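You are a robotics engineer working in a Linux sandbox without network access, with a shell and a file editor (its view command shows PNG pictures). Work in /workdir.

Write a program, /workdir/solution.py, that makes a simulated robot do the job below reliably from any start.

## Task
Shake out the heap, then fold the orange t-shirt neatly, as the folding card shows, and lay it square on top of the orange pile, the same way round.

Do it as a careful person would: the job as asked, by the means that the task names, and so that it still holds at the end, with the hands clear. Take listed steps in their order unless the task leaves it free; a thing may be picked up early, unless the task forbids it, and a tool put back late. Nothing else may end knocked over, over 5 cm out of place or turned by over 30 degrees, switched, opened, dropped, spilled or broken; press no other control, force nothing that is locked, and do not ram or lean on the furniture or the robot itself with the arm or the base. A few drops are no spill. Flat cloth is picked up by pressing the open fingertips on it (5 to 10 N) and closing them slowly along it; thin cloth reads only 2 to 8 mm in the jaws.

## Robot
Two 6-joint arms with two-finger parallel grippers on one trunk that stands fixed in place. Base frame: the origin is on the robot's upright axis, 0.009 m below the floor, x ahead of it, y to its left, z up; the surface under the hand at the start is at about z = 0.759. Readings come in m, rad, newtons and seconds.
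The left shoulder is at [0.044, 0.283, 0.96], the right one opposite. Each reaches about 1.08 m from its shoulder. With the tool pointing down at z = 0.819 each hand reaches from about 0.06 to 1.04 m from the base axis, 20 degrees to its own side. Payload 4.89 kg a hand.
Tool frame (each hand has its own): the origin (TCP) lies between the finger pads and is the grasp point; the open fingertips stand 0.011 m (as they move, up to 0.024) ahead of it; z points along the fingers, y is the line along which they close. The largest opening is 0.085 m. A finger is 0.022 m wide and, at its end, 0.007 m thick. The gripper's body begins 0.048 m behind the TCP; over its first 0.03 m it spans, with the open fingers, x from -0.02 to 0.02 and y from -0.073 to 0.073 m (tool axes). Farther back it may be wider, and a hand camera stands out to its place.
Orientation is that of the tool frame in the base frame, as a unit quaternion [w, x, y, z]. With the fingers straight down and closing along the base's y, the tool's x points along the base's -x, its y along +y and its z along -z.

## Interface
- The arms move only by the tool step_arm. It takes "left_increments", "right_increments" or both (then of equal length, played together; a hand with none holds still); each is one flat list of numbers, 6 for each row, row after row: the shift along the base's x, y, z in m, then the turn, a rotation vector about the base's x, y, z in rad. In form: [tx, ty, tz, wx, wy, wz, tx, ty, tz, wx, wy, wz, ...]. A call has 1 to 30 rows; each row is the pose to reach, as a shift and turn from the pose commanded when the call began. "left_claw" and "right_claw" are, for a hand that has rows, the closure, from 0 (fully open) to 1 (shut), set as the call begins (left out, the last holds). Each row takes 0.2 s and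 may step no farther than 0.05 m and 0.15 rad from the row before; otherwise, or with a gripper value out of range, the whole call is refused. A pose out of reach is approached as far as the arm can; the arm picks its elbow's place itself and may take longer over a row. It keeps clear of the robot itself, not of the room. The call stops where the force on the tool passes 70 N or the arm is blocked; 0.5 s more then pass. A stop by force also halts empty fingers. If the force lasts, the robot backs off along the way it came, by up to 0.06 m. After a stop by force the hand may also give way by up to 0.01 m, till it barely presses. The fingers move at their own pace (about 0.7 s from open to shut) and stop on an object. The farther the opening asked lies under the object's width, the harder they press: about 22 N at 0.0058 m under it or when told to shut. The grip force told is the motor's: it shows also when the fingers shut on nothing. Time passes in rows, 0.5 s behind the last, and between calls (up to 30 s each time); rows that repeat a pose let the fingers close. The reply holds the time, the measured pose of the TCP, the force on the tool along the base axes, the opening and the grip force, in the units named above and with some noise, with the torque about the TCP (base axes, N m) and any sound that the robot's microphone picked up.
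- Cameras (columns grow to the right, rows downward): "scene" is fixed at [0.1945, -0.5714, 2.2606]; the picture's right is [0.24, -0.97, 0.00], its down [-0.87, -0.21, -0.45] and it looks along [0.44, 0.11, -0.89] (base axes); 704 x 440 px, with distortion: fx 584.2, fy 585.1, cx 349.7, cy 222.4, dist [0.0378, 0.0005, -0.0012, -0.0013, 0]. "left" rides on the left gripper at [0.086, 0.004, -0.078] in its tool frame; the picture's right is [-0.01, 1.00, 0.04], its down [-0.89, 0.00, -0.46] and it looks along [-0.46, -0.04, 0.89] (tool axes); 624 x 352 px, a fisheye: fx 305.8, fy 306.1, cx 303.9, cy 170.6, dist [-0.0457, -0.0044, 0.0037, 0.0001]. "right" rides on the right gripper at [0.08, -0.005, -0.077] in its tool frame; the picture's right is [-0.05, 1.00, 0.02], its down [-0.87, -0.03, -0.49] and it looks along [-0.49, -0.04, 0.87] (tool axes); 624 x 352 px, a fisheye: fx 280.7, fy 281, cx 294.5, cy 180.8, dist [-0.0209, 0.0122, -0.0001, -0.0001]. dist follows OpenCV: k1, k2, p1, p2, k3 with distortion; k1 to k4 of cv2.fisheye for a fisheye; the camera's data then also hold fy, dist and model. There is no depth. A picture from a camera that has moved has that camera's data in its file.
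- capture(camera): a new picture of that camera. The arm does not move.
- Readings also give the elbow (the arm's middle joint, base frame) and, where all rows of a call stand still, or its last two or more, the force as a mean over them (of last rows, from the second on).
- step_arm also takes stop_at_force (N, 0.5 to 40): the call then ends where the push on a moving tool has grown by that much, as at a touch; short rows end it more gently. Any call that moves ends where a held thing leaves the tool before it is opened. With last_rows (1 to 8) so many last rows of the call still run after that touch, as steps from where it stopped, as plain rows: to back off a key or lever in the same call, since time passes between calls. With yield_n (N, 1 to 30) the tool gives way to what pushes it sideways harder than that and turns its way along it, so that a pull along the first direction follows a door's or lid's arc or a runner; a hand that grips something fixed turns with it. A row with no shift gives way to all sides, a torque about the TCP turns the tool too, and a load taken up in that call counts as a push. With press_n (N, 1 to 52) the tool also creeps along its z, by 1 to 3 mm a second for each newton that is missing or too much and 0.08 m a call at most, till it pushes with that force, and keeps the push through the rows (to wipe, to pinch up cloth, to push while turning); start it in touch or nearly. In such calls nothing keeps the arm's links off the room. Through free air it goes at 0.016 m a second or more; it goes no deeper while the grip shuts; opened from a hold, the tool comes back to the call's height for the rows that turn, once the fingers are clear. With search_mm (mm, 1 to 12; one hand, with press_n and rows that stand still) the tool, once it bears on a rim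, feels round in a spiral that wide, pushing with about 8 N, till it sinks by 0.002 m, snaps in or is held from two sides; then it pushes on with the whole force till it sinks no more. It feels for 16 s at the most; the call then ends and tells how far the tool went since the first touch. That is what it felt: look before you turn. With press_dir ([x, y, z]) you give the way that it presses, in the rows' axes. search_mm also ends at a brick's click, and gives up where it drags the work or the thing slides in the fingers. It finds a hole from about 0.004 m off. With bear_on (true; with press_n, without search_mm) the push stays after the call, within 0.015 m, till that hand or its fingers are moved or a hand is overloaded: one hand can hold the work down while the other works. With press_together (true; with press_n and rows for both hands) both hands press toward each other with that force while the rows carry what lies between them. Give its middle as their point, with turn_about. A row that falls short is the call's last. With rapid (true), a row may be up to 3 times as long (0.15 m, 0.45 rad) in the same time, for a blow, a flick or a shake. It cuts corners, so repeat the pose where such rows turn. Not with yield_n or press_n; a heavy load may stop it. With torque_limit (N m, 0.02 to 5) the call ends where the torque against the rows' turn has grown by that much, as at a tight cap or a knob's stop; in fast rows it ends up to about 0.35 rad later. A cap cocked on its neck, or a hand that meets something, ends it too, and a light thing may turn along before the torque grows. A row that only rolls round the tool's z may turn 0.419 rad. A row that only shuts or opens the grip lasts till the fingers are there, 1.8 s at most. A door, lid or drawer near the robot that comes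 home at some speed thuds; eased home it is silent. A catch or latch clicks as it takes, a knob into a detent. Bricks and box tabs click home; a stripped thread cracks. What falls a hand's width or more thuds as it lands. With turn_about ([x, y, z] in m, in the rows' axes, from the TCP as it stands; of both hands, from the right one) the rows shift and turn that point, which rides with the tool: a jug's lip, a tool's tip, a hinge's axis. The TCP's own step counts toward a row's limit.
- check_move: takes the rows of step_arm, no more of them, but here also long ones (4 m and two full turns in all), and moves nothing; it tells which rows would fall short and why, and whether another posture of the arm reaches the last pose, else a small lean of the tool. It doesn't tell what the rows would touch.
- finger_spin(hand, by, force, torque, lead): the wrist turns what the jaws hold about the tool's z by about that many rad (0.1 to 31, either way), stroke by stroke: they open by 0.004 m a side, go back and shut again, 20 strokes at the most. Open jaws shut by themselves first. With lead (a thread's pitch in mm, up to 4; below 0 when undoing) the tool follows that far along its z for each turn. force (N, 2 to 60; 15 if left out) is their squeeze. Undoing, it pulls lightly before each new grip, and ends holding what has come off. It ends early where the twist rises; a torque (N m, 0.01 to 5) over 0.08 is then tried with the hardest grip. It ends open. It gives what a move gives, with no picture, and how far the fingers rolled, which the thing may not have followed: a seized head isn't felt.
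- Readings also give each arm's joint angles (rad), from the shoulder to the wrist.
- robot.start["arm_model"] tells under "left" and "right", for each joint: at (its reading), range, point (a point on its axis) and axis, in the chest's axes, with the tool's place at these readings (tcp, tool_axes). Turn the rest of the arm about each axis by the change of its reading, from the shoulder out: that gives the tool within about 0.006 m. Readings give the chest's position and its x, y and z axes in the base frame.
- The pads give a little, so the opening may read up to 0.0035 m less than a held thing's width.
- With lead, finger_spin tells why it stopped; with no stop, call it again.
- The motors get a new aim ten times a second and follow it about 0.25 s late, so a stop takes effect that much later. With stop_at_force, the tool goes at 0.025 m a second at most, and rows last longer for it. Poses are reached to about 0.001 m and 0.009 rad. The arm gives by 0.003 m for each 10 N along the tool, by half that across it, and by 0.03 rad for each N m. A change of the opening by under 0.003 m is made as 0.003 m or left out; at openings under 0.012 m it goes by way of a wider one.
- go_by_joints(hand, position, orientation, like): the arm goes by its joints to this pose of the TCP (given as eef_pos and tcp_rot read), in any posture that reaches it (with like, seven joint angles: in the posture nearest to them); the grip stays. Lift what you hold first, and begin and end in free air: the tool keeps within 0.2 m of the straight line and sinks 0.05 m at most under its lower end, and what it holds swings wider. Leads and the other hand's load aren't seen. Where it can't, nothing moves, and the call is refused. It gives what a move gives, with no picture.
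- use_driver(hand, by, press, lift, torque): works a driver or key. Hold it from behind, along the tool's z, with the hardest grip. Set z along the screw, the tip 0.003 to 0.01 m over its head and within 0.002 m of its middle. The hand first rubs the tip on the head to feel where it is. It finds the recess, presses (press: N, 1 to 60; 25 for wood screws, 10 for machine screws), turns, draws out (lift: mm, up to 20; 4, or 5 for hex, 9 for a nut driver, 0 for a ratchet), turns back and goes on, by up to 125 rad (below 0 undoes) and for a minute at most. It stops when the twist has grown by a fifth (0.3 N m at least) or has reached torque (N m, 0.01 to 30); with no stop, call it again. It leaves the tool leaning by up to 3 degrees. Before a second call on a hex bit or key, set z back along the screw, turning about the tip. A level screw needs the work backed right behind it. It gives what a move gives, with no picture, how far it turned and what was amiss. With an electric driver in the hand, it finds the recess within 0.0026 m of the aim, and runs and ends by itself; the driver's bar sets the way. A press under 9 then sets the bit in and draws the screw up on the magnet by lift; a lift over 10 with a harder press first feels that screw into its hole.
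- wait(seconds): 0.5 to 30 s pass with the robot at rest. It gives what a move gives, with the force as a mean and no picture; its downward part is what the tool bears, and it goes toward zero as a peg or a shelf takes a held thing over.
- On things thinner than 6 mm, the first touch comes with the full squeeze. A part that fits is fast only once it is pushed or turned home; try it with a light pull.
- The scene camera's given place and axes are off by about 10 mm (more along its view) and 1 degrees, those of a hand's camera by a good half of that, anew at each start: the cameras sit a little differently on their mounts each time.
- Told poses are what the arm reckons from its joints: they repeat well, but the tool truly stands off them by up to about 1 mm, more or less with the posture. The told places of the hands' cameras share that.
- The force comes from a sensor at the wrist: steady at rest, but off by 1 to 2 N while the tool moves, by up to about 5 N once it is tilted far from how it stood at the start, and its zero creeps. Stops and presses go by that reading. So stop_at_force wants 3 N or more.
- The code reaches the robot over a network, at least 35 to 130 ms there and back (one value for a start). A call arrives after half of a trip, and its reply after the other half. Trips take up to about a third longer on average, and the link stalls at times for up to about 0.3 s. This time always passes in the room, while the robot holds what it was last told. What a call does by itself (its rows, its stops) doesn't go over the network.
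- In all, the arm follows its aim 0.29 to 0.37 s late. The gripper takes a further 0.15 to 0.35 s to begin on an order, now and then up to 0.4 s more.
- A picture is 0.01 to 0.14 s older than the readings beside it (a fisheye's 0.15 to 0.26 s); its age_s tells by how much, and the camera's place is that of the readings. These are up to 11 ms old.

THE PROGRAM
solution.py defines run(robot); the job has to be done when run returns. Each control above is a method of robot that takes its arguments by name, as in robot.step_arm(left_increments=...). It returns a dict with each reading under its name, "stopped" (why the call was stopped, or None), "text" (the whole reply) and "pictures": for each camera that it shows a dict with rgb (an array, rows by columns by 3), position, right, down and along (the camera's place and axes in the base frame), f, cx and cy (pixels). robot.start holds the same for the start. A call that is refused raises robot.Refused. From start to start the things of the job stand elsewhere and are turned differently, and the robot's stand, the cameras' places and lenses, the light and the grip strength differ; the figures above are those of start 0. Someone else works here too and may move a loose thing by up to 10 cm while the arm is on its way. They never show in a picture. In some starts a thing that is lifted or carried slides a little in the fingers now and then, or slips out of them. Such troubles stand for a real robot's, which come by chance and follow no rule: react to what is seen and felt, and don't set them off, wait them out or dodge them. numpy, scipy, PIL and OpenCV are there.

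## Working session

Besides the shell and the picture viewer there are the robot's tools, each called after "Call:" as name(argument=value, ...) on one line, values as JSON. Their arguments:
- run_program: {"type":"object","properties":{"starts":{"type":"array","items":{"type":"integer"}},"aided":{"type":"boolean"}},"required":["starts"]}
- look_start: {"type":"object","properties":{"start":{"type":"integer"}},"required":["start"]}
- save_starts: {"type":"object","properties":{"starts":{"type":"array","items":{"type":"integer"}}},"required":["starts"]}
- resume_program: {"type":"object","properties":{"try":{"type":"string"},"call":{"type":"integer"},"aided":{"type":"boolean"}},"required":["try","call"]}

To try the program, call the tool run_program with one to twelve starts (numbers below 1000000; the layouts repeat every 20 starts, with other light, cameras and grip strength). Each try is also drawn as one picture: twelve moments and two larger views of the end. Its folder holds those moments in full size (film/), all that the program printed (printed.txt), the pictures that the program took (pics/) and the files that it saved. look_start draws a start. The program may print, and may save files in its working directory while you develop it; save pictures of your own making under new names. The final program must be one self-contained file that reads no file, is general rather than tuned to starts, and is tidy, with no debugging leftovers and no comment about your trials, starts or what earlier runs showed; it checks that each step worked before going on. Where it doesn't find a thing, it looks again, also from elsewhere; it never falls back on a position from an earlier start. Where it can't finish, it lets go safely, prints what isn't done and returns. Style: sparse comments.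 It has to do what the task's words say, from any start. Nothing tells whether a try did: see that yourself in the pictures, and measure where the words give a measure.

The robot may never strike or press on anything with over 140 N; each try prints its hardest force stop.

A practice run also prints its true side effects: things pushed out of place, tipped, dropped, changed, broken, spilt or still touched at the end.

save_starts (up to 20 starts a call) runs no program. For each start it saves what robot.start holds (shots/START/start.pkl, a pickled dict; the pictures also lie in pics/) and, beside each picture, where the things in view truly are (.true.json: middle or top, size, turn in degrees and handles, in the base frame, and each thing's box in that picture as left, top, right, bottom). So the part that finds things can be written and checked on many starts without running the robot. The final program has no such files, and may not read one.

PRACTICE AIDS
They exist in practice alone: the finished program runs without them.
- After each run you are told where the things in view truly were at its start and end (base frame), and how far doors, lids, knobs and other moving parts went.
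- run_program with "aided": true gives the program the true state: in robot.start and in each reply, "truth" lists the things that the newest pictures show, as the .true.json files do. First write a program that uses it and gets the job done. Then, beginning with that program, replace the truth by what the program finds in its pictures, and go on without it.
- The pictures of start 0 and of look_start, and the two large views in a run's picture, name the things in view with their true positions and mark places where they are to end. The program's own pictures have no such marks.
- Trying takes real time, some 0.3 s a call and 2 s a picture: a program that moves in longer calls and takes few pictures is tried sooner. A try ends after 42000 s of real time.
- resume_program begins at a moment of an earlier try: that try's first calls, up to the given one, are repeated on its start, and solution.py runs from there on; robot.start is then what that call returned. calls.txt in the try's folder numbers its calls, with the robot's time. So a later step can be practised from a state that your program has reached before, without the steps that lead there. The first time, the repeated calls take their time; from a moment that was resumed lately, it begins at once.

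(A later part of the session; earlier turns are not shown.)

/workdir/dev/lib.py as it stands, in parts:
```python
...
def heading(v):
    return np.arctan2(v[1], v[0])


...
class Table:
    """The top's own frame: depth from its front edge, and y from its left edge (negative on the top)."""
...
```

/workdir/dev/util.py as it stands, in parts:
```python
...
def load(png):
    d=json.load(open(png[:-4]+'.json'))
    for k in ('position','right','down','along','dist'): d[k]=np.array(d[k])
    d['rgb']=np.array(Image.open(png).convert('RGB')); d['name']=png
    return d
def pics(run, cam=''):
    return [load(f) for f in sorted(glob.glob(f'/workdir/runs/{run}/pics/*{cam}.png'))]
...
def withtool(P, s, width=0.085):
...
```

```bash
cd /workdir/dev && cat dbg.py e4.py util.py mk.sh notes.py fake.py
```

```text
import time, pickle
np.set_printoptions(precision=3, suppress=True, linewidth=200)
T0 = time.time()
def note(*a):
    with open('notes.txt', 'a') as f:
        print(*a, file=f)
def truth(A, name='orange t-shirt'):
    for t in (A.now.get('truth') or []):
        if t['name'] == name:
            return t
def say(A, s):
    t = truth(A)
    extra = [l[:150] for l in A.now['text'].split('\n') if not l.startswith(('time_s', 'left_', 'right_', 'chest', 'head', 'left joints', 'right joints'))]
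    note('==', s, 'real', round(time.time() - T0), 'sim', A.now['time_s'], *[x for h in HANDS for x in (h[0].upper(), A.pose(h)[0] + TIP * A.pose(h)[1][:, 2], A.width(h), A.force(h))], extra or '')
    if t:
        note('     own', np.array(t['own_corners']).tolist(), 'neck', t['neck'], 'open', t['lies_open'], 'top', t['top_z'])
SHOT = [0]
def show(name, plan, colour, lines=(), points=()):
    im = np.ascontiguousarray(np.clip(colour * 215, 0, 255).astype(np.uint8))
    for k, l in enumerate(lines):
        cv2.polylines(im, [np.round(plan.pixel(l) * 16).astype(np.int32)], True, [(0, 0, 255), (0, 160, 0), (200, 0, 200)][k % 3], 1, cv2.LINE_AA, 4)
    for p in points:
        cv2.circle(im, tuple(int(v) for v in plan.pixel(p[:2])), 3, (0, 0, 0), -1)
    SHOT[0] += 1
    cv2.imwrite(f'v{SHOT[0]:02d}_{name}.png', im[..., ::-1])


class Job:
    def __init__(self, robot):
        self.robot = robot
        self.hands = Hands(robot)

    def survey(self):
        H = self.hands
        pics = []
        for x, lean in ((0.36, -0.1), (0.54, 0.1)):
            H.move({"left": state((x, 0.27), 1.275, 0, (lean, 0)), "right": state((x, -0.35), 1.275, 0, (lean, 0))})
            pics += [H.look(h) for h in HANDS]
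        self.table = T = Table(pics, 0.75)
        plan = Plan((0.15, -1.1), (1.15, 0.6), 0.004)
        colour, seen = mosaic(plan, pics, T.z + 0.03, T)
        blobs = orange_blobs(plan, colour, seen & (T.inside(plan.xy) > 0.01))
        pile = max(blobs, key=lambda b: b["print"])
        heap = max((b for b in blobs if b is not pile), key=lambda b: b["tone"])
        self.pile_outline = plan.outline(pile["mask"])
        self.park = state((0.42, max(T.base((0.2, 0))[1] + 0.16, 0.25)), 1.0, -0.8)
        c = np.r_[pile["middle"], T.z + 0.04]
        self.calib = []
        for dist, yaw, off in [(0.5, 0, (0, 0.2)), (0.27, 0, (0, 0)), (0.3, -1.5, (0, 0)), (0.5, -1.5, (0.0, 0)), (0.5, 0, (0, -0.1)), (0.5, 1.5, (0.0, 0)), (0.3, 1.5, (0, 0))]:
            H.move({"right": H.facing("right", c + [*off, 0], dist + 0.05, yaw), "left": self.park})
            say(H, 'view')
            self.calib.append(H.look("right"))
        spot = T.base((0.28, -0.45))
        H.move({"right": state(spot, 0.95, 0.5)}, {"right": state(spot, 0.782, 0.5)}, opening=0.02)
        H.move({"right": state(spot, 0.72, 0.5)}, stop_at_force=4)
        say(H, 'touch')
        T.z = H.pose("right")[0][2] - tip_ahead(0.02)
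        H.move(H.shifted(["right"], (0, 0, 0.2)))
        self.table = Table(pics, T.z)
        self.centre = self.table.base((0.36, -0.3))
        self.heap = heap["middle"]
        pickle.dump(dict(pics=pics, calib=self.calib, z=T.z, pile=c, table=vars(self.table), outline=self.pile_outline), open('survey.pkl', 'wb'))

    def view(self, name, around):
        H, T = self.hands, self.table
        pics = []
        H.move({"left": self.park, "right": np.r_[H.at["right"][:2], max(H.at["right"][2], 1.05), H.at["right"][3:]]}, opening=OPENING)
        out = unit(around - H.arm["right"].base[:2])
        for d in (-0.13, 0.13):
            H.move({"right": H.facing("right", np.r_[around + out * d, T.z], 0.47, heading(out))})
            pics.append(H.look("right"))
        plan = Plan(self.centre - 0.42, self.centre + 0.42, 0.002)
        colour, seen = mosaic(plan, pics, T.z + 0.005, T)
        free = seen & (T.inside(plan.xy) > 0.003) & ~morph(plan.fill(self.pile_outline), cv2.MORPH_DILATE, 14)
        w = warmth(cv2.GaussianBlur(colour, (0, 0), 0.7))
        m = morph(free & (w > 0.15), cv2.MORPH_OPEN, 2)
        labels, n = ndimage.label(m)
        m = labels == 1 + np.argmax(np.bincount(labels.ravel())[1:])
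        m = ndimage.binary_fill_holes(m & (w > 0.42 * np.median(w[m])))
        self.plan, self.colour, self.mask, self.edge = plan, colour, m, plan.outline(m)
        say(H, 'view ' + name + ' area %.4f' % (m.sum() * plan.res**2))
        pickle.dump(dict(pics=pics, truth=truth(H)), open(f'view_{name}.pkl', 'wb'))

    def yaw_for(self, h, xy, closing, want):
        options = [heading(closing) + np.pi / 2 + k * np.pi for k in range(-3, 3)]
        pan = heading(np.asarray(xy) - self.hands.arm[h].base[:2])
        return min((a for a in options if abs(a - pan) < 2.6), key=lambda a: abs(a - want))

    def grasps(self, points, closings):
        H, best = self.hands, None
        for order in ((0, 1), (1, 0)):
            P = dict(zip(HANDS, (points[i] for i in order)))
            C = dict(zip(HANDS, (closings[i] for i in order)))
            across = unit(P["left"] - P["right"])
            a = wrap(heading(across) - np.pi / 2)
            lean = np.clip((0.24 - np.linalg.norm(P["left"] - P["right"])) * 2, 0, 0.3)
            S = {h: state(P[h], self.table.z, self.yaw_for(h, P[h], C[h], a - SIDE[h] * np.pi / 2), -SIDE[h] * across * lean) for h in HANDS}
            real = {h: H.arm[h].within_reach(S[h]) for h in HANDS}
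            cost = 0.2 * abs(a) + sum(np.linalg.norm(real[h][4:]) for h in HANDS) + 30 * max(0, 0.04 - H.gap(real))
            if best is None or cost < best[0]:
                best = cost, S
        return best

    def pinch(self, S, opening=0.045, variant=0):
        H, z = self.hands, self.table.z
        at = lambda dz: {h: np.r_[s[:2], z + dz, s[3:]] for h, s in S.items()}
        H.move(at(0.15), at(0.02), dict(at(0.008), step=0.012), opening=opening)
        say(H, 'over')
        H.move(*H.stay(S, 3), press_n=6)
        say(H, 'press')
        if variant == 0:
            H.move(*H.stay(S, 1), press_n=6, opening=0)
        elif variant == 1:
            H.move(*H.stay(S, 1), opening=0)
        else:
            H.move(*H.stay(S, 7), H.shifted(S, (0, 0, 0.01)), opening=0)
        say(H, f'shut{variant}')

    def single(self):
        H, T = self.hands, self.table
        mid = self.plan.xy[self.mask].mean(0)
        cost = lambda h, p: np.linalg.norm(H.arm[h].within_reach(state(p, T.z))[4:])
        cand = [(np.linalg.norm(p - mid) - 0.3 * cost(h, p), h, p) for h in HANDS for p in self.edge[::5]]
        _, h, p = max(cand, key=lambda c: c[0])
        inward = unit(mid - p)
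        p = p + 0.02 * inward
        show('heap', self.plan, self.colour, [self.edge], [p])
        if h == 'left':
            H.move({'right': state((0.45, min(-0.4, self.centre[1] - 0.4)), 1.1, 0.5)})
        self.pinch({h: state(p, T.z, self.yaw_for(h, p, turn2(np.pi / 2) @ inward, -SIDE[h] * 0.6))})
        yaw = -SIDE[h] * 0.6
        along = T.axes[:, 1] * SIDE[h]
        c = T.base((0.3, -0.3))
        H.move(H.shifted([h], (0, 0, 0.15)), {h: state(c - along * 0.1, T.z + 0.53, yaw)})
        say(H, 'up')
        self.shake([h])
        H.move({h: state(c - along * 0.2, T.z + 0.42, yaw)}, {h: state(c + along * 0.17, T.z + 0.05, yaw)}, {h: state(c + along * 0.21, T.z + 0.02, yaw)})
        say(H, 'laid')
        self.release([h])

    def shake(self, hands):
        H = self.hands
        low, high = H.shifted(hands, (0, 0, -0.1)), H.shifted(hands, (0, 0, 0))
        H.move(*[low, high] * 3, high, rapid=True)
        say(H, 'shaken')

    def release(self, hands):
        H = self.hands
        H.move(*H.stay(hands, 4), H.shifted(hands, (0, 0, 0.12)), opening=0.035)
        say(H, 'released')

    def double(self, S, drop, variant):
        H, T = self.hands, self.table
        self.pinch(S, variant=variant)
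        across = S["left"][:2] - S["right"][:2]
        a = wrap(heading(across) - np.pi / 2) - T.angle
        d = np.linalg.norm(across)
        def pair(depth, z, d):
            lean = np.clip((0.24 - d) * 2, 0, 0.3)
            return {h: state(T.base((depth, -0.3 + SIDE[h] * d / 2)), T.z + z, S[h][3] - a, -SIDE[h] * T.axes[:, 1] * lean) for h in HANDS}
        up = {h: np.r_[S[h][:2] - SIDE[h] * unit(across) * 0.025, T.z + 0.15, S[h][3:]] for h in HANDS}
        H.move(up, pair(0.4, drop + 0.1, d - 0.05))
        say(H, 'up')
        H.move(pair(0.4, drop + 0.1, 0.5), stop_at_force=3)
        d = np.linalg.norm(H.at["left"][:2] - H.at["right"][:2]) - 0.015
        say(H, 'spread %.3f' % d)
        H.move(pair(0.4, drop + 0.1, d))
        say(H, 'eased')
        self.shake(HANDS)
        H.move(pair(0.6, drop + 0.01, d), pair(0.64 - drop, 0.05, d), pair(0.58 - drop, 0.015, d))
        say(H, 'laid')
        self.release(HANDS)

    def tips(self):
        hull = cv2.convexHull(self.edge.astype(np.float32))[:, 0].astype(float)
        d = hull[:, None] - hull
        cross = d[:, :, None, 0] * d[:, None, :, 1] - d[:, :, None, 1] * d[:, None, :, 0]
        i, j = np.unravel_index((cross.max(2) - cross.min(2)).argmax(), cross.shape[:2])
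        return hull[[i, cross[i, j].argmax(), j, cross[i, j].argmin()]]

    def inset(self, p):
        near = self.mask & (np.linalg.norm(self.plan.xy - p, axis=-1) < 0.05)
        inward = unit(self.plan.xy[near].mean(0) - p)
        return p + 0.02 * inward, turn2(np.pi / 2) @ inward


def checks(H, robot):
    H.move({'right': state((0.5, -0.35), 0.95), 'left': state((0.5, 0.3), 0.95)})
    rng = np.random.default_rng(int(abs(robot.start['left_eef_pos'][0]) * 1e4))
    out = []
    while len(out) < 50:
        m = np.array([rng.uniform(0.35, 0.7), rng.uniform(-0.45, 0.25)])
        a = rng.uniform(-2.0, 2.0); d = rng.uniform(0.08, 0.4); z = rng.choice([0.8, 0.85, 1.15])
        v = np.array([-np.sin(a), np.cos(a)])
        l = rng.choice([0, 0.15, 0.3])
        G = {'left': state(m + v * d / 2, z, np.clip(a - rng.choice([1.57, 0]), -2.6, 1.6), -v * l), 'right': state(m - v * d / 2, z, np.clip(a + rng.choice([1.57, 0]), -1.6, 2.3), v * l)}
        if not -0.08 < H.gap({h: H.arm[h].within_reach(G[h]) for h in HANDS}) < 0.05:
            continue
        S = {h: [H.arm[h].within_reach(H.at[h] + (G[h] - H.at[h]) * (i / 14) ** 0.5) for i in range(1, 15)] for h in HANDS}
        r = robot.check_move(**{h + '_increments': [float(x) for p, R in map(tool_pose, S[h]) for x in (*(p - H.aim[h][0]), *Rot.from_matrix(R @ H.aim[h][1].T).as_rotvec())] for h in HANDS})
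        out.append((S, r['text']))
    pickle.dump(out, open('checks.pkl', 'wb'))


def run(robot):
    J = Job(robot)
    H = J.hands
    J.survey()
    checks(H, robot)
    J.view('heap', J.heap)
    J.single()
    J.view('line', J.centre)
    e = J.edge[::3]
    i, j = np.unravel_index(np.linalg.norm(e[:, None] - e, axis=-1).argmax(), (len(e), len(e)))
    P, C = zip(J.inset(e[i]), J.inset(e[j]))
    show('line', J.plan, J.colour, [J.edge], P)
    J.double(J.grasps(P, C)[1], 0.33, 1)
    for k in range(2):
        J.view(f'wide{k}', J.centre)
        tips = J.tips()
        opts = []
        for i in range(4):
            P, C = zip(J.inset(tips[i]), J.inset(tips[i - 1]))
            cost, S = J.grasps(P, C)
            d = np.linalg.norm(P[0] - P[1])
            depth = J.table.own(np.array(P))[:, 0]
            opts.append((cost + 8 * abs(d - 0.27) - (2 * depth.mean() if k else 0) + (3 if depth.max() < 0.33 else 0), S, P))
        _, S, P = min(opts, key=lambda o: o[0])
        show('wide', J.plan, J.colour, [J.edge, tips], P)
        J.double(S, 0.39, 2)
    J.view('last', J.centre)
    show('last', J.plan, J.colour, [J.edge])
import json, glob, os
import numpy as np
from PIL import Image
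def load(png):
    d=json.load(open(png[:-4]+'.json'))
    for k in ('position','right','down','along','dist'): d[k]=np.array(d[k])
    d['rgb']=np.array(Image.open(png).convert('RGB')); d['name']=png
    return d
def pics(run, cam=''):
    return [load(f) for f in sorted(glob.glob(f'/workdir/runs/{run}/pics/*{cam}.png'))]
def grid(ims, cols, out='/workdir/pics/a.png'):
    ims=[np.dstack([i]*3) if i.ndim==2 else i for i in ims]
    h=max(i.shape[0] for i in ims); w=max(i.shape[1] for i in ims)
    W=np.zeros((h*((len(ims)+cols-1)//cols),w*cols,3),np.uint8)
    for k,i in enumerate(ims): W[h*(k//cols):h*(k//cols)+i.shape[0],w*(k%cols):w*(k%cols)+i.shape[1]]=i
    Image.fromarray(W).save(out)
import pickle
def withtool(P, s, width=0.085):
    from lib import cam_axes, Rot
    st=pickle.load(open(f'/workdir/shots/{s}/start.pkl','rb'))
    for p in P:
        h=p['name'].split('_')[-1][:-4]; p['camera']=h
        if h=='scene': continue
        w,x,y,z=st[h+'_tcp_rot']; R0=Rot.from_quat([x,y,z,w]).as_matrix(); q=st['pictures'][h]
        mp,mR=R0.T@(q['position']-np.array(st[h+'_eef_pos'])),R0.T@cam_axes(q).T
        R=cam_axes(p).T@mR.T
        p['tool']=(p['position']-R@mp,R,width)
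    return P
def survey(run):
    import lib
    S=pickle.load(open(f'/workdir/runs/{run}/survey.pkl','rb')); T=lib.Table.__new__(lib.Table); vars(T).update(S['table'])
    return S,T
def paint(plan,colour,lines=(),points=(),text=''):
    import cv2
    im = np.ascontiguousarray(np.clip(colour * 225, 0, 255).astype(np.uint8))
    for k, l in enumerate(lines):
        cv2.polylines(im, [np.round(plan.pixel(l) * 16).astype(np.int32)], True, [(0, 0, 255), (0, 160, 0), (200, 0, 200)][k % 3], 1, cv2.LINE_AA, 4)
    for p in points: cv2.circle(im, tuple(int(v) for v in plan.pixel(p[:2])), 3, (0, 0, 0), -1)
    for k,t in enumerate(text.split('\n')): cv2.putText(im,t,(3,13+14*k),0,0.42,(200,0,0),1,cv2.LINE_AA)
    return im
#!/bin/bash
cd /workdir/dev; cat "$@" > ../solution.py; python3 -m py_compile ../solution.py; date
import sys,re
for f in sys.argv[1:]:
    out=[];last=0
    for l in open(f'/workdir/runs/{f}/notes.txt'):
        m=re.match(r'== (.*) real (\d+) sim ([\d.]+) L \[(.*?)\] ([\d.e-]+) \[(.*?)\] R \[(.*?)\] ([\d.e-]+) \[(.*?)\] ?(.*)',l)
        if not m: continue
        n=m[1]; dt=float(m[3])-last; last=float(m[3])
        F=lambda s:round(sum(float(x)**2 for x in s.split())**.5)
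        ex=m[10] if m[10] and 'changed by as much' not in m[10] else ''
        if n.startswith(('shut','spread','shaken','laid','up')) or ex:
            out.append(f"{n}({dt:.0f}s {float(m[5])*1000:.1f}/{float(m[8])*1000:.1f} F{F(m[6])}/{F(m[9])}){ex[:130]}")
    print(f,' '.join(out)); print()
"""Kinematic stand-in for the robot, to catch crashes and over-long rows before a real try."""
import sys, os, pickle, runpy, numpy as np, cv2
from scipy.spatial.transform import Rotation as Rot
sys.path.insert(0,'/workdir/dev')
from util import *
import cam
class Fake:
    class Refused(Exception): pass
    def __init__(s, k):
        s.start=pickle.load(open(f'/workdir/shots/{k}/start.pkl','rb')); s.now={a:b for a,b in s.start.items() if a!='pictures'}
        s.P=withtool(pics(f'005_start{k}')[3:],k); s.t=0
        s.mount={}
        for h in ('left','right'):
            p,R=s.pose(h); q=s.start['pictures'][h]; s.mount[h]=R.T@(q['position']-p),R.T@cam.cam_axes(q).T
        import lib
        s.plan=lib.Plan((0,-1.3),(1.3,0.9),0.002); T=lib.Table(s.P,0.75)
        s.tex=(np.clip(lib.mosaic(s.plan,s.P,0.755,T)[0]*200,0,255)).astype(np.uint8)
    def pose(s,h):
        w,x,y,z=s.now[h+'_tcp_rot']; return np.array(s.now[h+'_eef_pos']),Rot.from_quat([x,y,z,w]).as_matrix()
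    def step_arm(s,**a):
        s.now=dict(s.now,stopped=None,text=''); g=3 if a.get('rapid') else 1
        for h in ('left','right'):
            if h+'_increments' not in a:
                assert h+'_claw' not in a; continue
            r=np.array(a[h+'_increments']).reshape(-1,6); assert 1<=len(r)<=30
            rr=np.vstack([np.zeros(6),r]); assert np.linalg.norm(np.diff(rr[:,:3],axis=0),axis=1).max()<=0.05*g
            Q=Rot.from_rotvec(rr[:,3:]); assert (Q[1:]*Q[:-1].inv()).magnitude().max()<=0.15*g
            p,R=s.pose(h); p=p+r[-1,:3]; x,y,z,w=(Q[-1]*Rot.from_matrix(R)).as_quat()
            if 'stop_at_force' in a: p[2]=max(p[2],0.779); s.now['stopped']='force'
            s.now[h+'_eef_pos']=list(p); s.now[h+'_tcp_rot']=[w,x,y,z]
            if h+'_claw' in a: s.now[h+'_grip_width']=max(0.004,0.085*(1-a[h+'_claw']))
            n=len(r)
        s.t+=0.2*n+0.6; s.now['time_s']=round(s.t,1)
        return s.now
    def wait(s,seconds): return s.now
    def check_move(s,**a): return dict(text='')
    def capture(s,camera):
        q=dict(s.start['pictures'][camera])
        if camera!='scene':
            p,R=s.pose(camera); mp,mR=s.mount[camera]; q['position']=p+R@mp; q['right'],q['down'],q['along']=(R@mR).T
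            v,u=np.mgrid[:352,:624]; d=cam.rays(q,np.dstack([u,v])).reshape(352,624,3)
            xy=q['position'][:2]+d[...,:2]*((0.755-q['position'][2])/np.minimum(d[...,2:],-1e-3))
            uv=s.plan.pixel(xy).astype(np.float32); q['rgb']=cv2.remap(s.tex,np.ascontiguousarray(uv[...,0]),np.ascontiguousarray(uv[...,1]),cv2.INTER_LINEAR)
        return dict(pictures={camera:q})
if __name__=='__main__':
    os.makedirs('/tmp/fake',exist_ok=True); os.system('rm -f /tmp/fake/*'); F=Fake(int(sys.argv[1])); os.chdir('/tmp/fake')
    runpy.run_path('/workdir/solution.py')['run'](F); print('sim',F.t)
```

```bash
cd /workdir; ls; ls runs; ls runs/006_start0 runs/006_start0/film; cat dev/mont.py dev/t2.py dev/feas.py; tail -30 runs/006_start0/notes.txt; tail -5 runs/006_start0/calls.txt
```

```text
__pycache__
dev
pics
runs
shots
solution.py
start0
002_start1
003_start1
004_start3
004_start4
004_start9
005_start0
005_start1
005_start12
005_start14
005_start15
005_start16
005_start18
005_start2
005_start4
005_start6
005_start7
005_start8
006_start0
006_start1
006_start12
006_start14
006_start15
006_start7
007_start0
008_start1
runs/006_start0:
calls.txt
checks.pkl
film
film.png
notes.txt
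pics
printed.txt
solution.py
survey.pkl
v01_heap.png
v02_line.png
v03_wide.png
v04_wide.png
v05_last.png
view_heap.pkl
view_last.pkl
view_line.pkl
view_wide0.pkl
view_wide1.pkl

runs/006_start0/film:
00_0s.png
01_12s.png
02_26s.png
03_43s.png
04_58s.png
05_73s.png
06_85s.png
07_100s.png
08_114s.png
09_135s.png
10_157s.png
11_174s.png
import sys
from PIL import Image, ImageDraw
out=sys.argv[1]; cols=int(sys.argv[2]); sc=float(sys.argv[3]); fs=sys.argv[4:]
ims=[Image.open(f).convert('RGB') for f in fs]
ims=[i.resize((int(i.width*sc),int(i.height*sc)),Image.LANCZOS) for i in ims]
w=max(i.width for i in ims);h=max(i.height for i in ims)
W=Image.new('RGB',(w*cols,h*((len(ims)+cols-1)//cols)))
for k,(i,f) in enumerate(zip(ims,fs)):
    W.paste(i,(w*(k%cols),h*(k//cols)))
    ImageDraw.Draw(W).text((w*(k%cols)+3,h*(k//cols)+3),f.replace('runs/','').replace('/pics','').replace('.png',''),fill=(0,0,255),stroke_width=1,stroke_fill=(255,255,255))
W.save(out)
from util import *
from lib import *
import time
ims=[]
for s in [0,1,7,12,14,15]:
    S,T=survey(f'006_start{s}')
    fix=calibrate(S['calib'],np.r_[S['pile'][:2],T.z+0.037])[0]
    for n in ('wide0','wide1','last'):
        V=pickle.load(open(f'../runs/006_start{s}/view_{n}.pkl','rb'))
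        c=T.base((0.4,-0.3)); plan=Plan(c-0.3,c+0.3,0.002)
        col,seen=mosaic(plan,[corrected(p,fix) for p in V['pics']],T.z+0.004,T)
        C=find_cloth(plan,col,seen&(T.inside(plan.xy)>0.003))
        t=time.time(); F=Fit(C,1.0); h=C.hems(0.32); t=time.time()-t
        ims.append(paint(plan,col,[F.line,F.model@F.axes.T+F.shift]+([np.array(h[0][1:])] if h else []),V['truth']['own_corners']+[V['truth']['neck']],f'{s} {n} a{C.area:.3f} miss{F.miss*1000:.1f} rest{F.rest*1000:.1f}\nhem {[round(float(x[0]),1) for x in h[:3]]} pale {C.pale.sum()*4}'))
print(t)
grid(ims,6)
from lib import *
import pickle
class R: start=pickle.load(open('../shots/1/start.pkl','rb'))
H=Hands(R)
def evalpath(c,th,A,B,lean=(0,0)):
    M=turn2(th); best=None
    for order in ((A,B),(B,A)):
        worst=0; gap=1
        for a,b in zip(*order):
            P={'left':c+M@(np.array(a[:2])-[0.21,0]),'right':c+M@(np.array(b[:2])-[0.21,0])}
            ac=P['left']-P['right']; d=np.linalg.norm(ac); ac=unit(ac); an=wrap(heading(ac)-np.pi/2)
            l=np.clip((0.24-d)*2,0,0.3)
            S={h:state(P[h],0.755+a[2],an-SIDE[h]*np.pi/2,-SIDE[h]*ac*l+(M@lean if a[2]<0.05 else 0)) for h in HANDS}
            Q={h:H.arm[h].within_reach(S[h]) for h in HANDS}
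            for h in HANDS:
                e=np.linalg.norm(Q[h][4:]-S[h][4:]); q=H.arm[h].posture(Q[h])
                if q['spare']<0.01 or abs(q['roll'])>3: e=3
                worst=max(worst,e if a[2]<0.2 else e-0.9)
            gap=min(gap,H.gap(Q))
        cost=worst+20*max(0,0.02-gap)
        if best is None or cost<best: best=cost
    return best
for name,corner,ang in [('s14',(0.193,-0.116),6),('s18',(0.289,-0.031),1),('s7',(0.27,0.059),-2),('s1',(0.224,0.244),-1),('s12',(0.192,0.387),3)]:
    print(name)
    for th in range(-180,180,30):
        best=None
        for dep in (0.3,0.35,0.4,0.45):
          for lat in (-0.27,-0.35):
            c=np.array(corner)+turn2(np.radians(ang))@[dep,lat]; t=np.radians(th)
            r=[evalpath(c,t,[(0.45,.145,.42),(0.22,.145,.22),(0,.145,0.01)],[(0.45,-.145,.42),(0.22,-.145,.22),(0,-.145,0.01)],(0.6,0))]
            for s in (1,-1): r.append(evalpath(c,t,[(.02,.15*s,0),(.02,.09*s,.06),(.02,.02*s,0)],[(.3,.22*s,0),(.3,.09*s,.11),(.3,-.04*s,0)]))
            r.append(evalpath(c,t,[(0.01,.065,0),(.2,.065,.15),(.41,.065,0)],[(0.01,-.065,0),(.2,-.065,.15),(.41,-.065,0)]))
            if best is None or max(r)+.3*sum(r)<best[0]: best=(max(r)+.3*sum(r),dep,lat,r)
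        print(f'  {th}:{best[1]},{best[2]}',' '.join('%.1f'%x for x in best[3]),end=' |')
    print()
== eased real 1400 sim 117.8 L [0.645 0.006 1.248] 0.0036 [ 0.2 -0.3  0.1] R [ 0.666 -0.291  1.25 ] 0.0044 [ 0.   1.1 -0.8] 
     own [[0.645, -0.29, 0.961], [0.597, -0.045, 0.859], [0.65, 0.01, 1.069], [0.666, -0.29, 1.262]] neck [0.655, -0.031, 1.242] open 0.14 top 1.279
== shaken real 1455 sim 120.2 L [0.645 0.006 1.25 ] 0.0036 [ 0.1 -0.5 -0.4] R [ 0.665 -0.291  1.25 ] 0.0044 [-0.3  1.  -0.6] 
     own [[0.65, -0.295, 0.962], [0.592, -0.044, 0.86], [0.65, 0.016, 1.07], [0.665, -0.289, 1.262]] neck [0.655, -0.031, 1.243] open 0.15 top 1.28
== laid real 1574 sim 124.8 L [ 0.436 -0.008  0.774] 0.0036 [ 0.6 -0.8  0.2] R [ 0.456 -0.305  0.775] 0.0044 [-0.1  1.5 -0.3] 
     own [[0.704, -0.288, 0.761], [0.775, 0.0, 0.761], [0.569, 0.021, 0.781], [0.456, -0.304, 0.787]] neck [0.446, -0.045, 0.775] open 0.69 top 0.805
== released real 1638 sim 127.5 L [ 0.435 -0.009  0.895] 0.0348 [-0.6 -0.2 -0.3] R [ 0.456 -0.305  0.895] 0.0352 [ 0.2  0.6 -0.9] 
     own [[0.703, -0.288, 0.761], [0.774, 0.001, 0.761], [0.568, 0.02, 0.781], [0.443, -0.302, 0.775]] neck [0.45, -0.049, 0.771] open 0.7 top 0.8
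== view wide1 area 0.1056 real 1649 sim 135.1 L [0.42  0.307 1.   ] 0.0852 [0.2 0.4 0.2] R [ 0.672 -0.094  1.108] 0.0852 [-0.1  0.4 -0.3] 
     own [[0.703, -0.288, 0.761], [0.774, 0.001, 0.761], [0.568, 0.02, 0.781], [0.443, -0.302, 0.775]] neck [0.45, -0.049, 0.771] open 0.7 top 0.8
== over real 1664 sim 139.6 L [ 0.761 -0.003  0.767] 0.0452 [-0.3 -0.1  0.6] R [ 0.701 -0.268  0.768] 0.0452 [-0.5  0.2  0. ] 
     own [[0.703, -0.288, 0.761], [0.774, 0.001, 0.761], [0.568, 0.02, 0.781], [0.443, -0.302, 0.775]] neck [0.45, -0.049, 0.771] open 0.7 top 0.8
== press real 1695 sim 141.1 L [ 0.76  -0.003  0.76 ] 0.0452 [-0.1  0.4  0.9] R [ 0.701 -0.268  0.761] 0.0452 [0.  0.1 0. ] 
     own [[0.708, -0.287, 0.761], [0.774, 0.0, 0.761], [0.568, 0.02, 0.781], [0.443, -0.302, 0.775]] neck [0.45, -0.049, 0.771] open 0.7 top 0.8
== shut2 real 1891 sim 148.3 L [ 0.76  -0.003  0.77 ] 0.0048 [-0.2 -0.2  0.1] R [ 0.701 -0.268  0.771] 0.004 [-0.2  0.6 -0.6] 
     own [[0.709, -0.279, 0.776], [0.774, 0.003, 0.779], [0.575, 0.022, 0.781], [0.456, -0.308, 0.774]] neck [0.455, -0.055, 0.77] open 0.66 top 0.802
== up real 1973 sim 151.3 L [ 0.648 -0.032  1.251] 0.0048 [ 0.4 -0.3  0. ] R [ 0.662 -0.252  1.251] 0.004 [ 0.2  0.3 -1. ] 
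     own [[0.669, -0.258, 1.257], [0.659, -0.021, 1.26], [0.639, 0.019, 0.92], [0.704, -0.293, 0.951]] neck [0.625, -0.151, 0.851] open 0.18 top 1.271
== spread 0.277 real 2031 sim 153.8 L [0.645 0.002 1.251] 0.0048 [ 0.3 -1.9  0. ] R [ 0.665 -0.289  1.251] 0.004 [-0.2  2.4 -0.5] ["stopped in row 1 (left hand): the force on the tool changed by as much as was asked; the commanded pose now lies on the row's line, as far along as th"]
     own [[0.671, -0.295, 1.257], [0.657, 0.014, 1.26], [0.632, 0.02, 0.917], [0.68, -0.337, 0.949]] neck [0.651, -0.151, 0.86] open 0.13 top 1.271
== eased real 2052 sim 154.9 L [ 0.646 -0.004  1.25 ] 0.0048 [ 0.  -0.6  0.1] R [ 0.665 -0.281  1.25 ] 0.004 [-0.3  0.9 -0.7] 
     own [[0.671, -0.286, 1.255], [0.657, 0.008, 1.259], [0.651, 0.02, 0.916], [0.696, -0.323, 0.947]] neck [0.646, -0.149, 0.855] open 0.13 top 1.27
== shaken real 2102 sim 157.3 L [ 0.647 -0.004  1.25 ] 0.0048 [ 0.3 -0.8 -0.5] R [ 0.666 -0.28   1.249] 0.004 [-0.3  0.9 -0.7] 
     own [[0.672, -0.286, 1.255], [0.658, 0.007, 1.259], [0.65, 0.019, 0.915], [0.688, -0.312, 0.941]] neck [0.644, -0.148, 0.853] open 0.12 top 1.27
== laid real 2208 sim 162.0 L [ 0.436 -0.019  0.775] 0.0048 [ 0.3 -0.5  0. ] R [ 0.456 -0.295  0.775] 0.004 [ 0.6  0.9 -0.6] 
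     own [[0.462, -0.301, 0.781], [0.448, -0.007, 0.783], [0.717, 0.087, 0.765], [0.679, -0.333, 0.766]] neck [0.807, -0.145, 0.762] open 0.82 top 0.795
== released real 2255 sim 164.5 L [ 0.436 -0.019  0.896] 0.0348 [-0.4  0.1 -0.1] R [ 0.456 -0.295  0.895] 0.0352 [-0.2  0.3 -0.6] 
     own [[0.465, -0.297, 0.769], [0.437, -0.01, 0.789], [0.717, 0.087, 0.765], [0.679, -0.333, 0.766]] neck [0.808, -0.145, 0.762] open 0.83 top 0.794
== view last area 0.1254 real 2266 sim 173.7 L [0.42  0.307 1.   ] 0.0852 [ 0.1 -0.1  0.1] R [ 0.672 -0.094  1.109] 0.0852 [-0.3  0.3 -0.5] 
     own [[0.465, -0.297, 0.769], [0.437, -0.01, 0.789], [0.717, 0.087, 0.765], [0.679, -0.333, 0.766]] neck [0.808, -0.145, 0.762] open 0.83 top 0.794
129 167.4 s step_arm
130 170.9 s step_arm
131 170.9 s capture
132 173.7 s step_arm
133 173.8 s capture
```

View /workdir/start0/pics/000_scene.png

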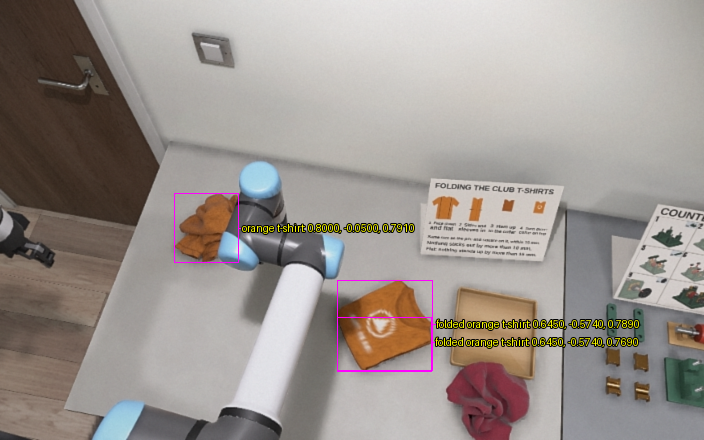

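```bash
cd /workdir/dev && cat cam.py mot.py see.py pile.py shape.py > lib.py && python3 t2.py
```

```text
0.05151033401489258
```

View /workdir/pics/a.png

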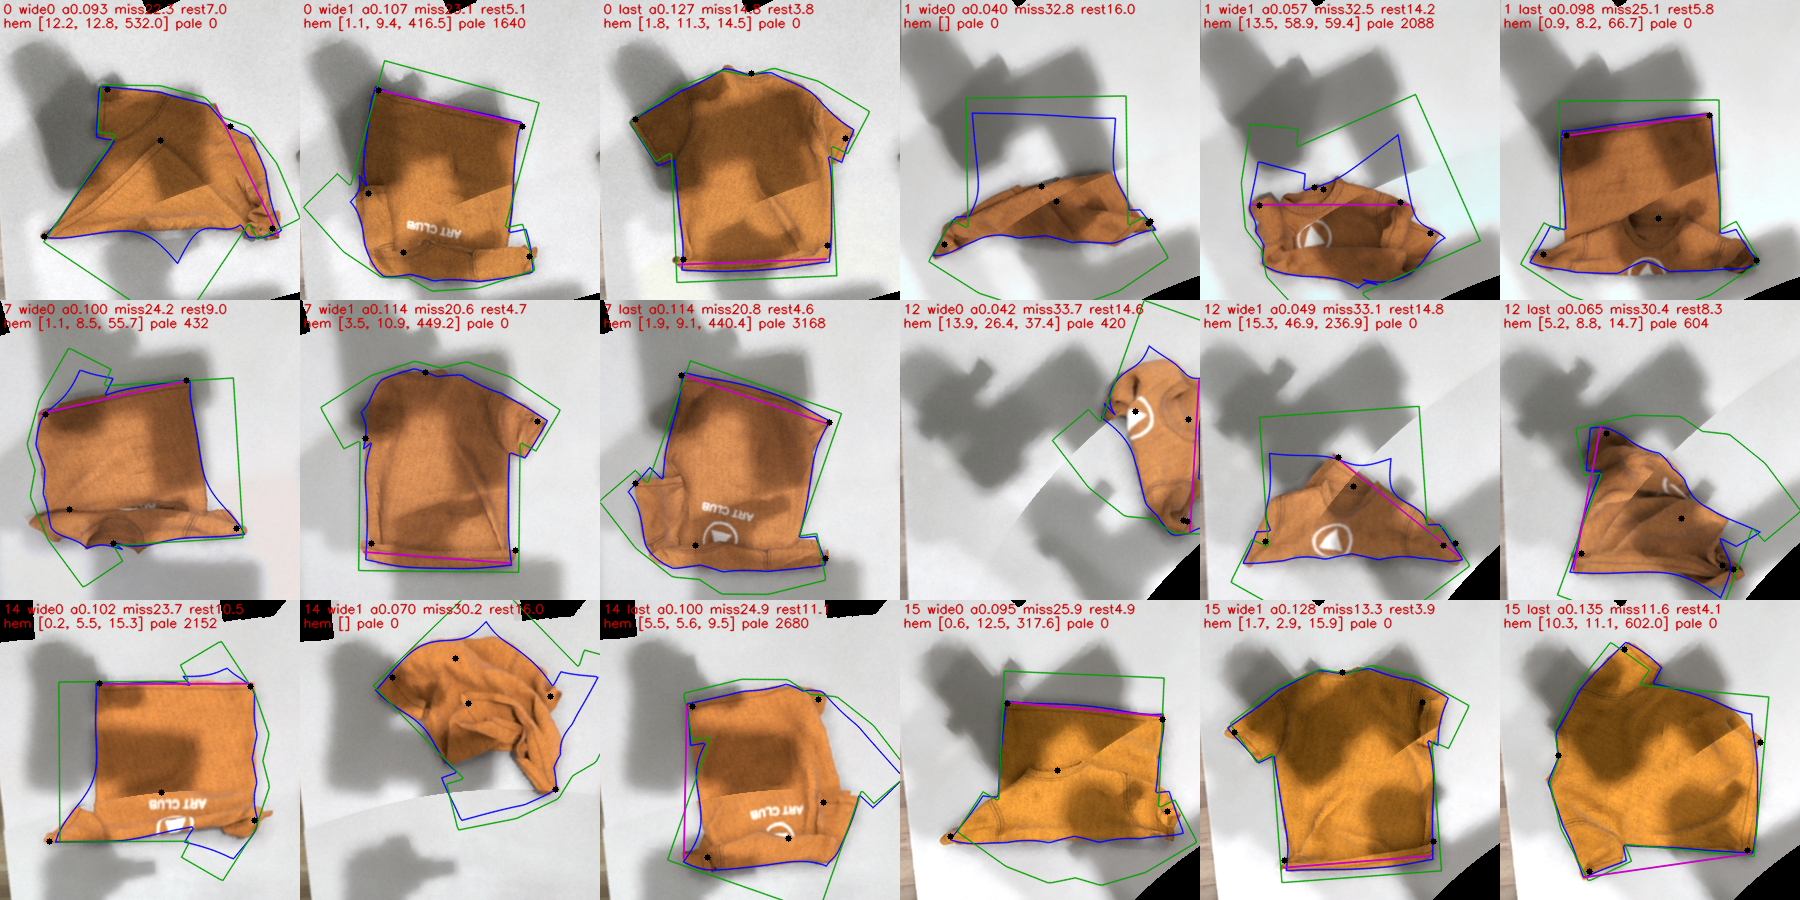

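View /workdir/runs/006_start0/film.png

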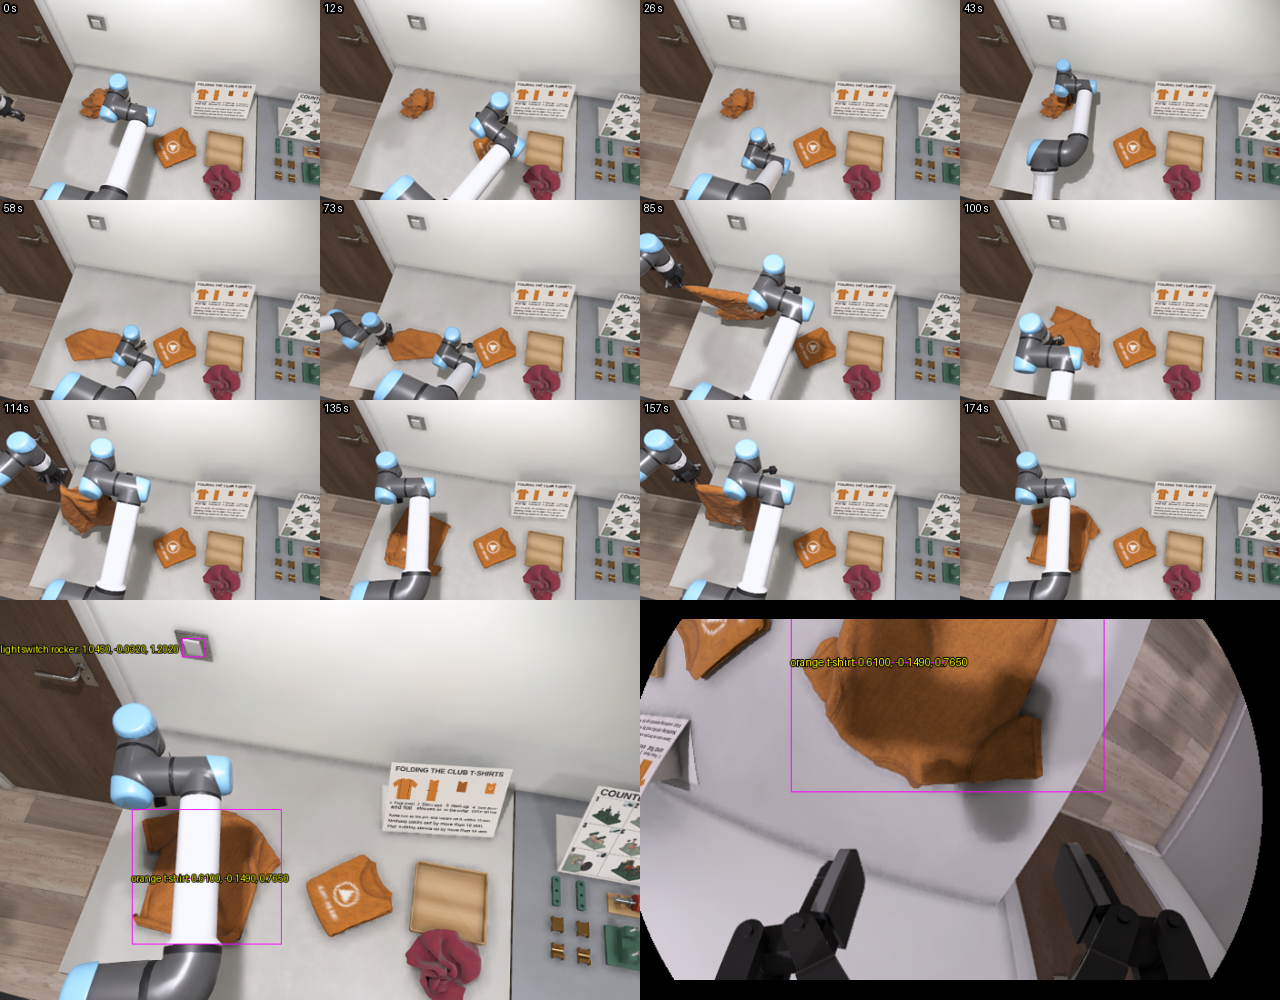

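```bash
cd /workdir/dev && python3 notes.py 006_start0 006_start1 006_start7 006_start12 006_start14 006_start15 | sed 's/up([^)]*)//g; s/shaken([^)]*)//g; s/laid([^)]*)//g'; python3 - <<'E'
import json,glob
for s in range(20):
    o={}
    for f in glob.glob(f'/workdir/shots/{s}/pics/*.true.json'):
        d=json.load(open(f)); d=d if isinstance(d,list) else d.get('things',d)
        for t in d: o[t['name']]=t
    if s==0: print(list(o)); print(o.get('folded orange t-shirt')); print(o.get('orange t-shirt'))
    p=o.get('folded orange t-shirt',{}); h=o.get('orange t-shirt',{})
    print(s,[p.get(k) for k in p if k in('middle','top','size','turn','turn_deg')],[h.get(k) for k in h if k in('middle',)])
E
```

```text
006_start0 shut0(3s 85.2/4.0 F0/7)    shut1(6s 4.0/6.4 F3/5)  spread 0.436(3s 3.6/5.6 F2/2)   shut2(2s 3.6/4.4 F0/1)  spread 0.296(3s 3.6/4.4 F2/3)   shut2(7s 4.8/4.0 F0/1)  spread 0.277(2s 4.8/4.0 F2/2)  

006_start1 shut0(2s 4.0/85.2 F7/0)    shut1(2s 8.8/4.4 F3/5)  spread 0.396(3s 8.4/4.0 F2/2)   shut2(4s 3.2/4.4 F2/2)  spread 0.209(2s 3.2/4.4 F2/3)   shut2(8s 4.4/3.2 F1/1)  spread 0.392(5s 4.4/3.2 F2/2)  

006_start7 shut0(2s 85.1/3.3 F0/6)    shut1(2s 8.9/2.6 F5/1)  spread 0.405(3s 8.3/2.6 F2/2)   shut2(7s 4.0/2.6 F1/1)  spread 0.276(3s 4.0/2.6 F3/3)   shut2(4s 3.6/3.6 F0/1)  spread 0.325(3s 3.6/3.6 F3/3)  

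006_start12 shut0(6s 7.3/84.7 F6/1)    shut1(2s 0.0/4.9 F1/8)  spread 0.485(5s 0.0/4.9 F1/1)   shut2(7s 4.9/6.3 F0/0)  spread 0.379(4s 3.8/5.9 F3/4)   shut2(4s 2.4/5.9 F1/1)  spread 0.312(3s 2.4/5.9 F4/3)  

006_start14 shut0(3s 85.2/3.3 F1/7)    shut1(7s 4.5/5.1 F4/3)  spread 0.424(3s 4.5/5.1 F3/2)   shut2(2s 1.2/2.7 F1/0)  spread 0.308(3s 1.2/2.7 F4/2)  ['stopped in row 12 (left hand): the held thing left the tool; the commanded pose is now the measured one'] shut2(3s 4.8/4.5 F1/0)  spread 0.266(3s 4.8/4.5 F5/3)  

006_start15 shut0(2s 2.9/85.3 F6/1)    shut1(6s 4.7/4.7 F0/2)  spread 0.441(3s 4.7/4.3 F2/2)   shut2(7s 2.5/4.7 F1/2)  spread 0.280(2s 2.5/4.7 F2/3)   shut2(4s 3.6/3.2 F1/1)  spread 0.329(3s 3.2/3.2 F3/3)  

['orange t-shirt', 'folded orange t-shirt']
{'name': 'folded orange t-shirt', 'centre': [0.645, -0.574, 0.769], 'corners': [[0.517, -0.531, 0.772], [0.628, -0.701, 0.776], [0.772, -0.584, 0.777], [0.625, -0.443, 0.772]], 'top_z': 0.779, 'box': [-21, 125, 15, 222]}
{'name': 'orange t-shirt', 'centre': [0.8, -0.05, 0.791], 'corners': [[0.691, -0.045, 0.761], [0.902, -0.117, 0.763], [0.912, -0.061, 0.763], [0.712, 0.042, 0.768]], 'top_z': 0.87, 'own_corners': [[0.872, -0.017, 0.761], [0.807, -0.051, 0.761], [0.718, 0.024, 0.76], [0.879, -0.102, 0.76]], 'lies_open': 0.2, 'neck': [0.713, -0.059, 0.764], 'box': [96, 209, 206, 309]}
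0 [] []
1 [] []
2 [] []
3 [] []
4 [] []
5 [] []
6 [] []
7 [] []
8 [] []
9 [] []
10 [] []
11 [] []
12 [] []
13 [] []
14 [] []
15 [] []
16 [] []
17 [] []
18 [] []
19 [] []
```

```bash
cd /workdir/dev && python3 - <<'E'
import json,glob,numpy as np,pickle
from util import *
from lib import *
np.set_printoptions(precision=3,suppress=True,linewidth=200)
L={}
for s in range(20):
    o={}
    for f in glob.glob(f'/workdir/shots/{s}/pics/*.true.json'):
        d=json.load(open(f)); d=d if isinstance(d,list) else d.get('things',d)
        for t in d: o[t['name']]=t
    p=o.get('folded orange t-shirt',{}); h=o.get('orange t-shirt',{})
    tab=None
    if glob.glob(f'/workdir/runs/005_start{s}'):
        P=[q for q in withtool(pics(f'005_start{s}')[3:],s) if q['camera']!='scene']; T=Table(P,0.75); tab=(T.corner,np.degrees(T.angle))
    rel=None
    if h:
        oc=np.array(h['own_corners'])[:,:2]-h['centre'][:2]; rel=np.degrees(heading(oc[3])).round(),np.linalg.norm(oc,axis=1)
    L[s]=dict(pile=p,heap=h,tab=tab)
    print(s,p.get('centre'),h.get('centre'),tab and (tab[0],round(tab[1])),rel and (float(rel[0]),rel[1]), p and round(float(np.linalg.norm(np.array(p['centre'][:2])+[-0.08,0.06]-[0.06,0.42])),2))
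pickle.dump(L,open('/workdir/dev/layouts.pkl','wb'))
E
```

```text
0 [0.645, -0.574, 0.769] [0.8, -0.05, 0.791] (array([0.235, 0.133]), 4) (-33.0, array([0.079, 0.007, 0.11 , 0.095])) 1.06
1 [0.441, -0.507, 0.788] [0.742, 0.011, 0.79] (array([0.224, 0.244]), -1) (-68.0, array([0.079, 0.008, 0.11 , 0.094])) 0.92
2 None [0.776, -0.144, 0.781] (array([0.212, 0.088]), 0) (-62.0, array([0.079, 0.007, 0.111, 0.094])) {}
3 None [0.722, 0.014, 0.785] None (-65.0, array([0.08 , 0.008, 0.11 , 0.095])) {}
4 None [0.737, 0.188, 0.773] (array([0.212, 0.345]), -2) (-64.0, array([0.08 , 0.008, 0.111, 0.094])) {}
5 None [0.744, -0.053, 0.784] None (-70.0, array([0.08 , 0.008, 0.11 , 0.095])) {}
6 None [0.809, -0.059, 0.774] (array([0.24 , 0.152]), 0) (-51.0, array([0.079, 0.008, 0.11 , 0.094])) {}
7 [0.586, -0.693, 0.75] [0.864, -0.165, 0.772] (array([0.27 , 0.059]), -2) (-76.0, array([0.079, 0.008, 0.11 , 0.094])) 1.14
8 None [0.706, 0.231, 0.79] (array([0.202, 0.368]), 1) (-63.0, array([0.079, 0.008, 0.11 , 0.094])) {}
9 [0.477, -0.478, 0.767] [0.713, 0.055, 0.789] None (-74.0, array([0.079, 0.008, 0.11 , 0.095])) 0.9
10 [0.512, -0.65, 0.766] [0.773, -0.133, 0.787] None (-77.0, array([0.079, 0.008, 0.11 , 0.095])) 1.08
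11 [0.531, -0.609, 0.759] [0.749, -0.07, 0.781] None (-39.0, array([0.079, 0.008, 0.11 , 0.095])) 1.04
12 None [0.706, 0.205, 0.784] (array([0.192, 0.387]), 3) (-72.0, array([0.079, 0.008, 0.11 , 0.094])) {}
13 [0.551, -0.542, 0.76] [0.783, 0.036, 0.782] None (-61.0, array([0.079, 0.007, 0.11 , 0.094])) 0.99
14 None [0.783, -0.22, 0.779] (array([ 0.193, -0.116]), 6) (-65.0, array([0.079, 0.008, 0.11 , 0.095])) {}
15 None [0.811, 0.252, 0.783] (array([0.195, 0.362]), 6) (-24.0, array([0.079, 0.008, 0.11 , 0.094])) {}
16 [0.571, -0.373, 0.766] [0.807, 0.24, 0.788] (array([0.202, 0.355]), 5) (-31.0, array([0.08 , 0.008, 0.111, 0.095])) 0.85
17 None [0.859, -0.137, 0.785] None (-59.0, array([0.079, 0.007, 0.11 , 0.094])) {}
18 None [0.864, -0.203, 0.786] (array([ 0.289, -0.031]), 1) (-29.0, array([0.08 , 0.008, 0.11 , 0.094])) {}
19 None [0.73, 0.12, 0.788] None (-60.0, array([0.08 , 0.008, 0.11 , 0.095])) {}
```

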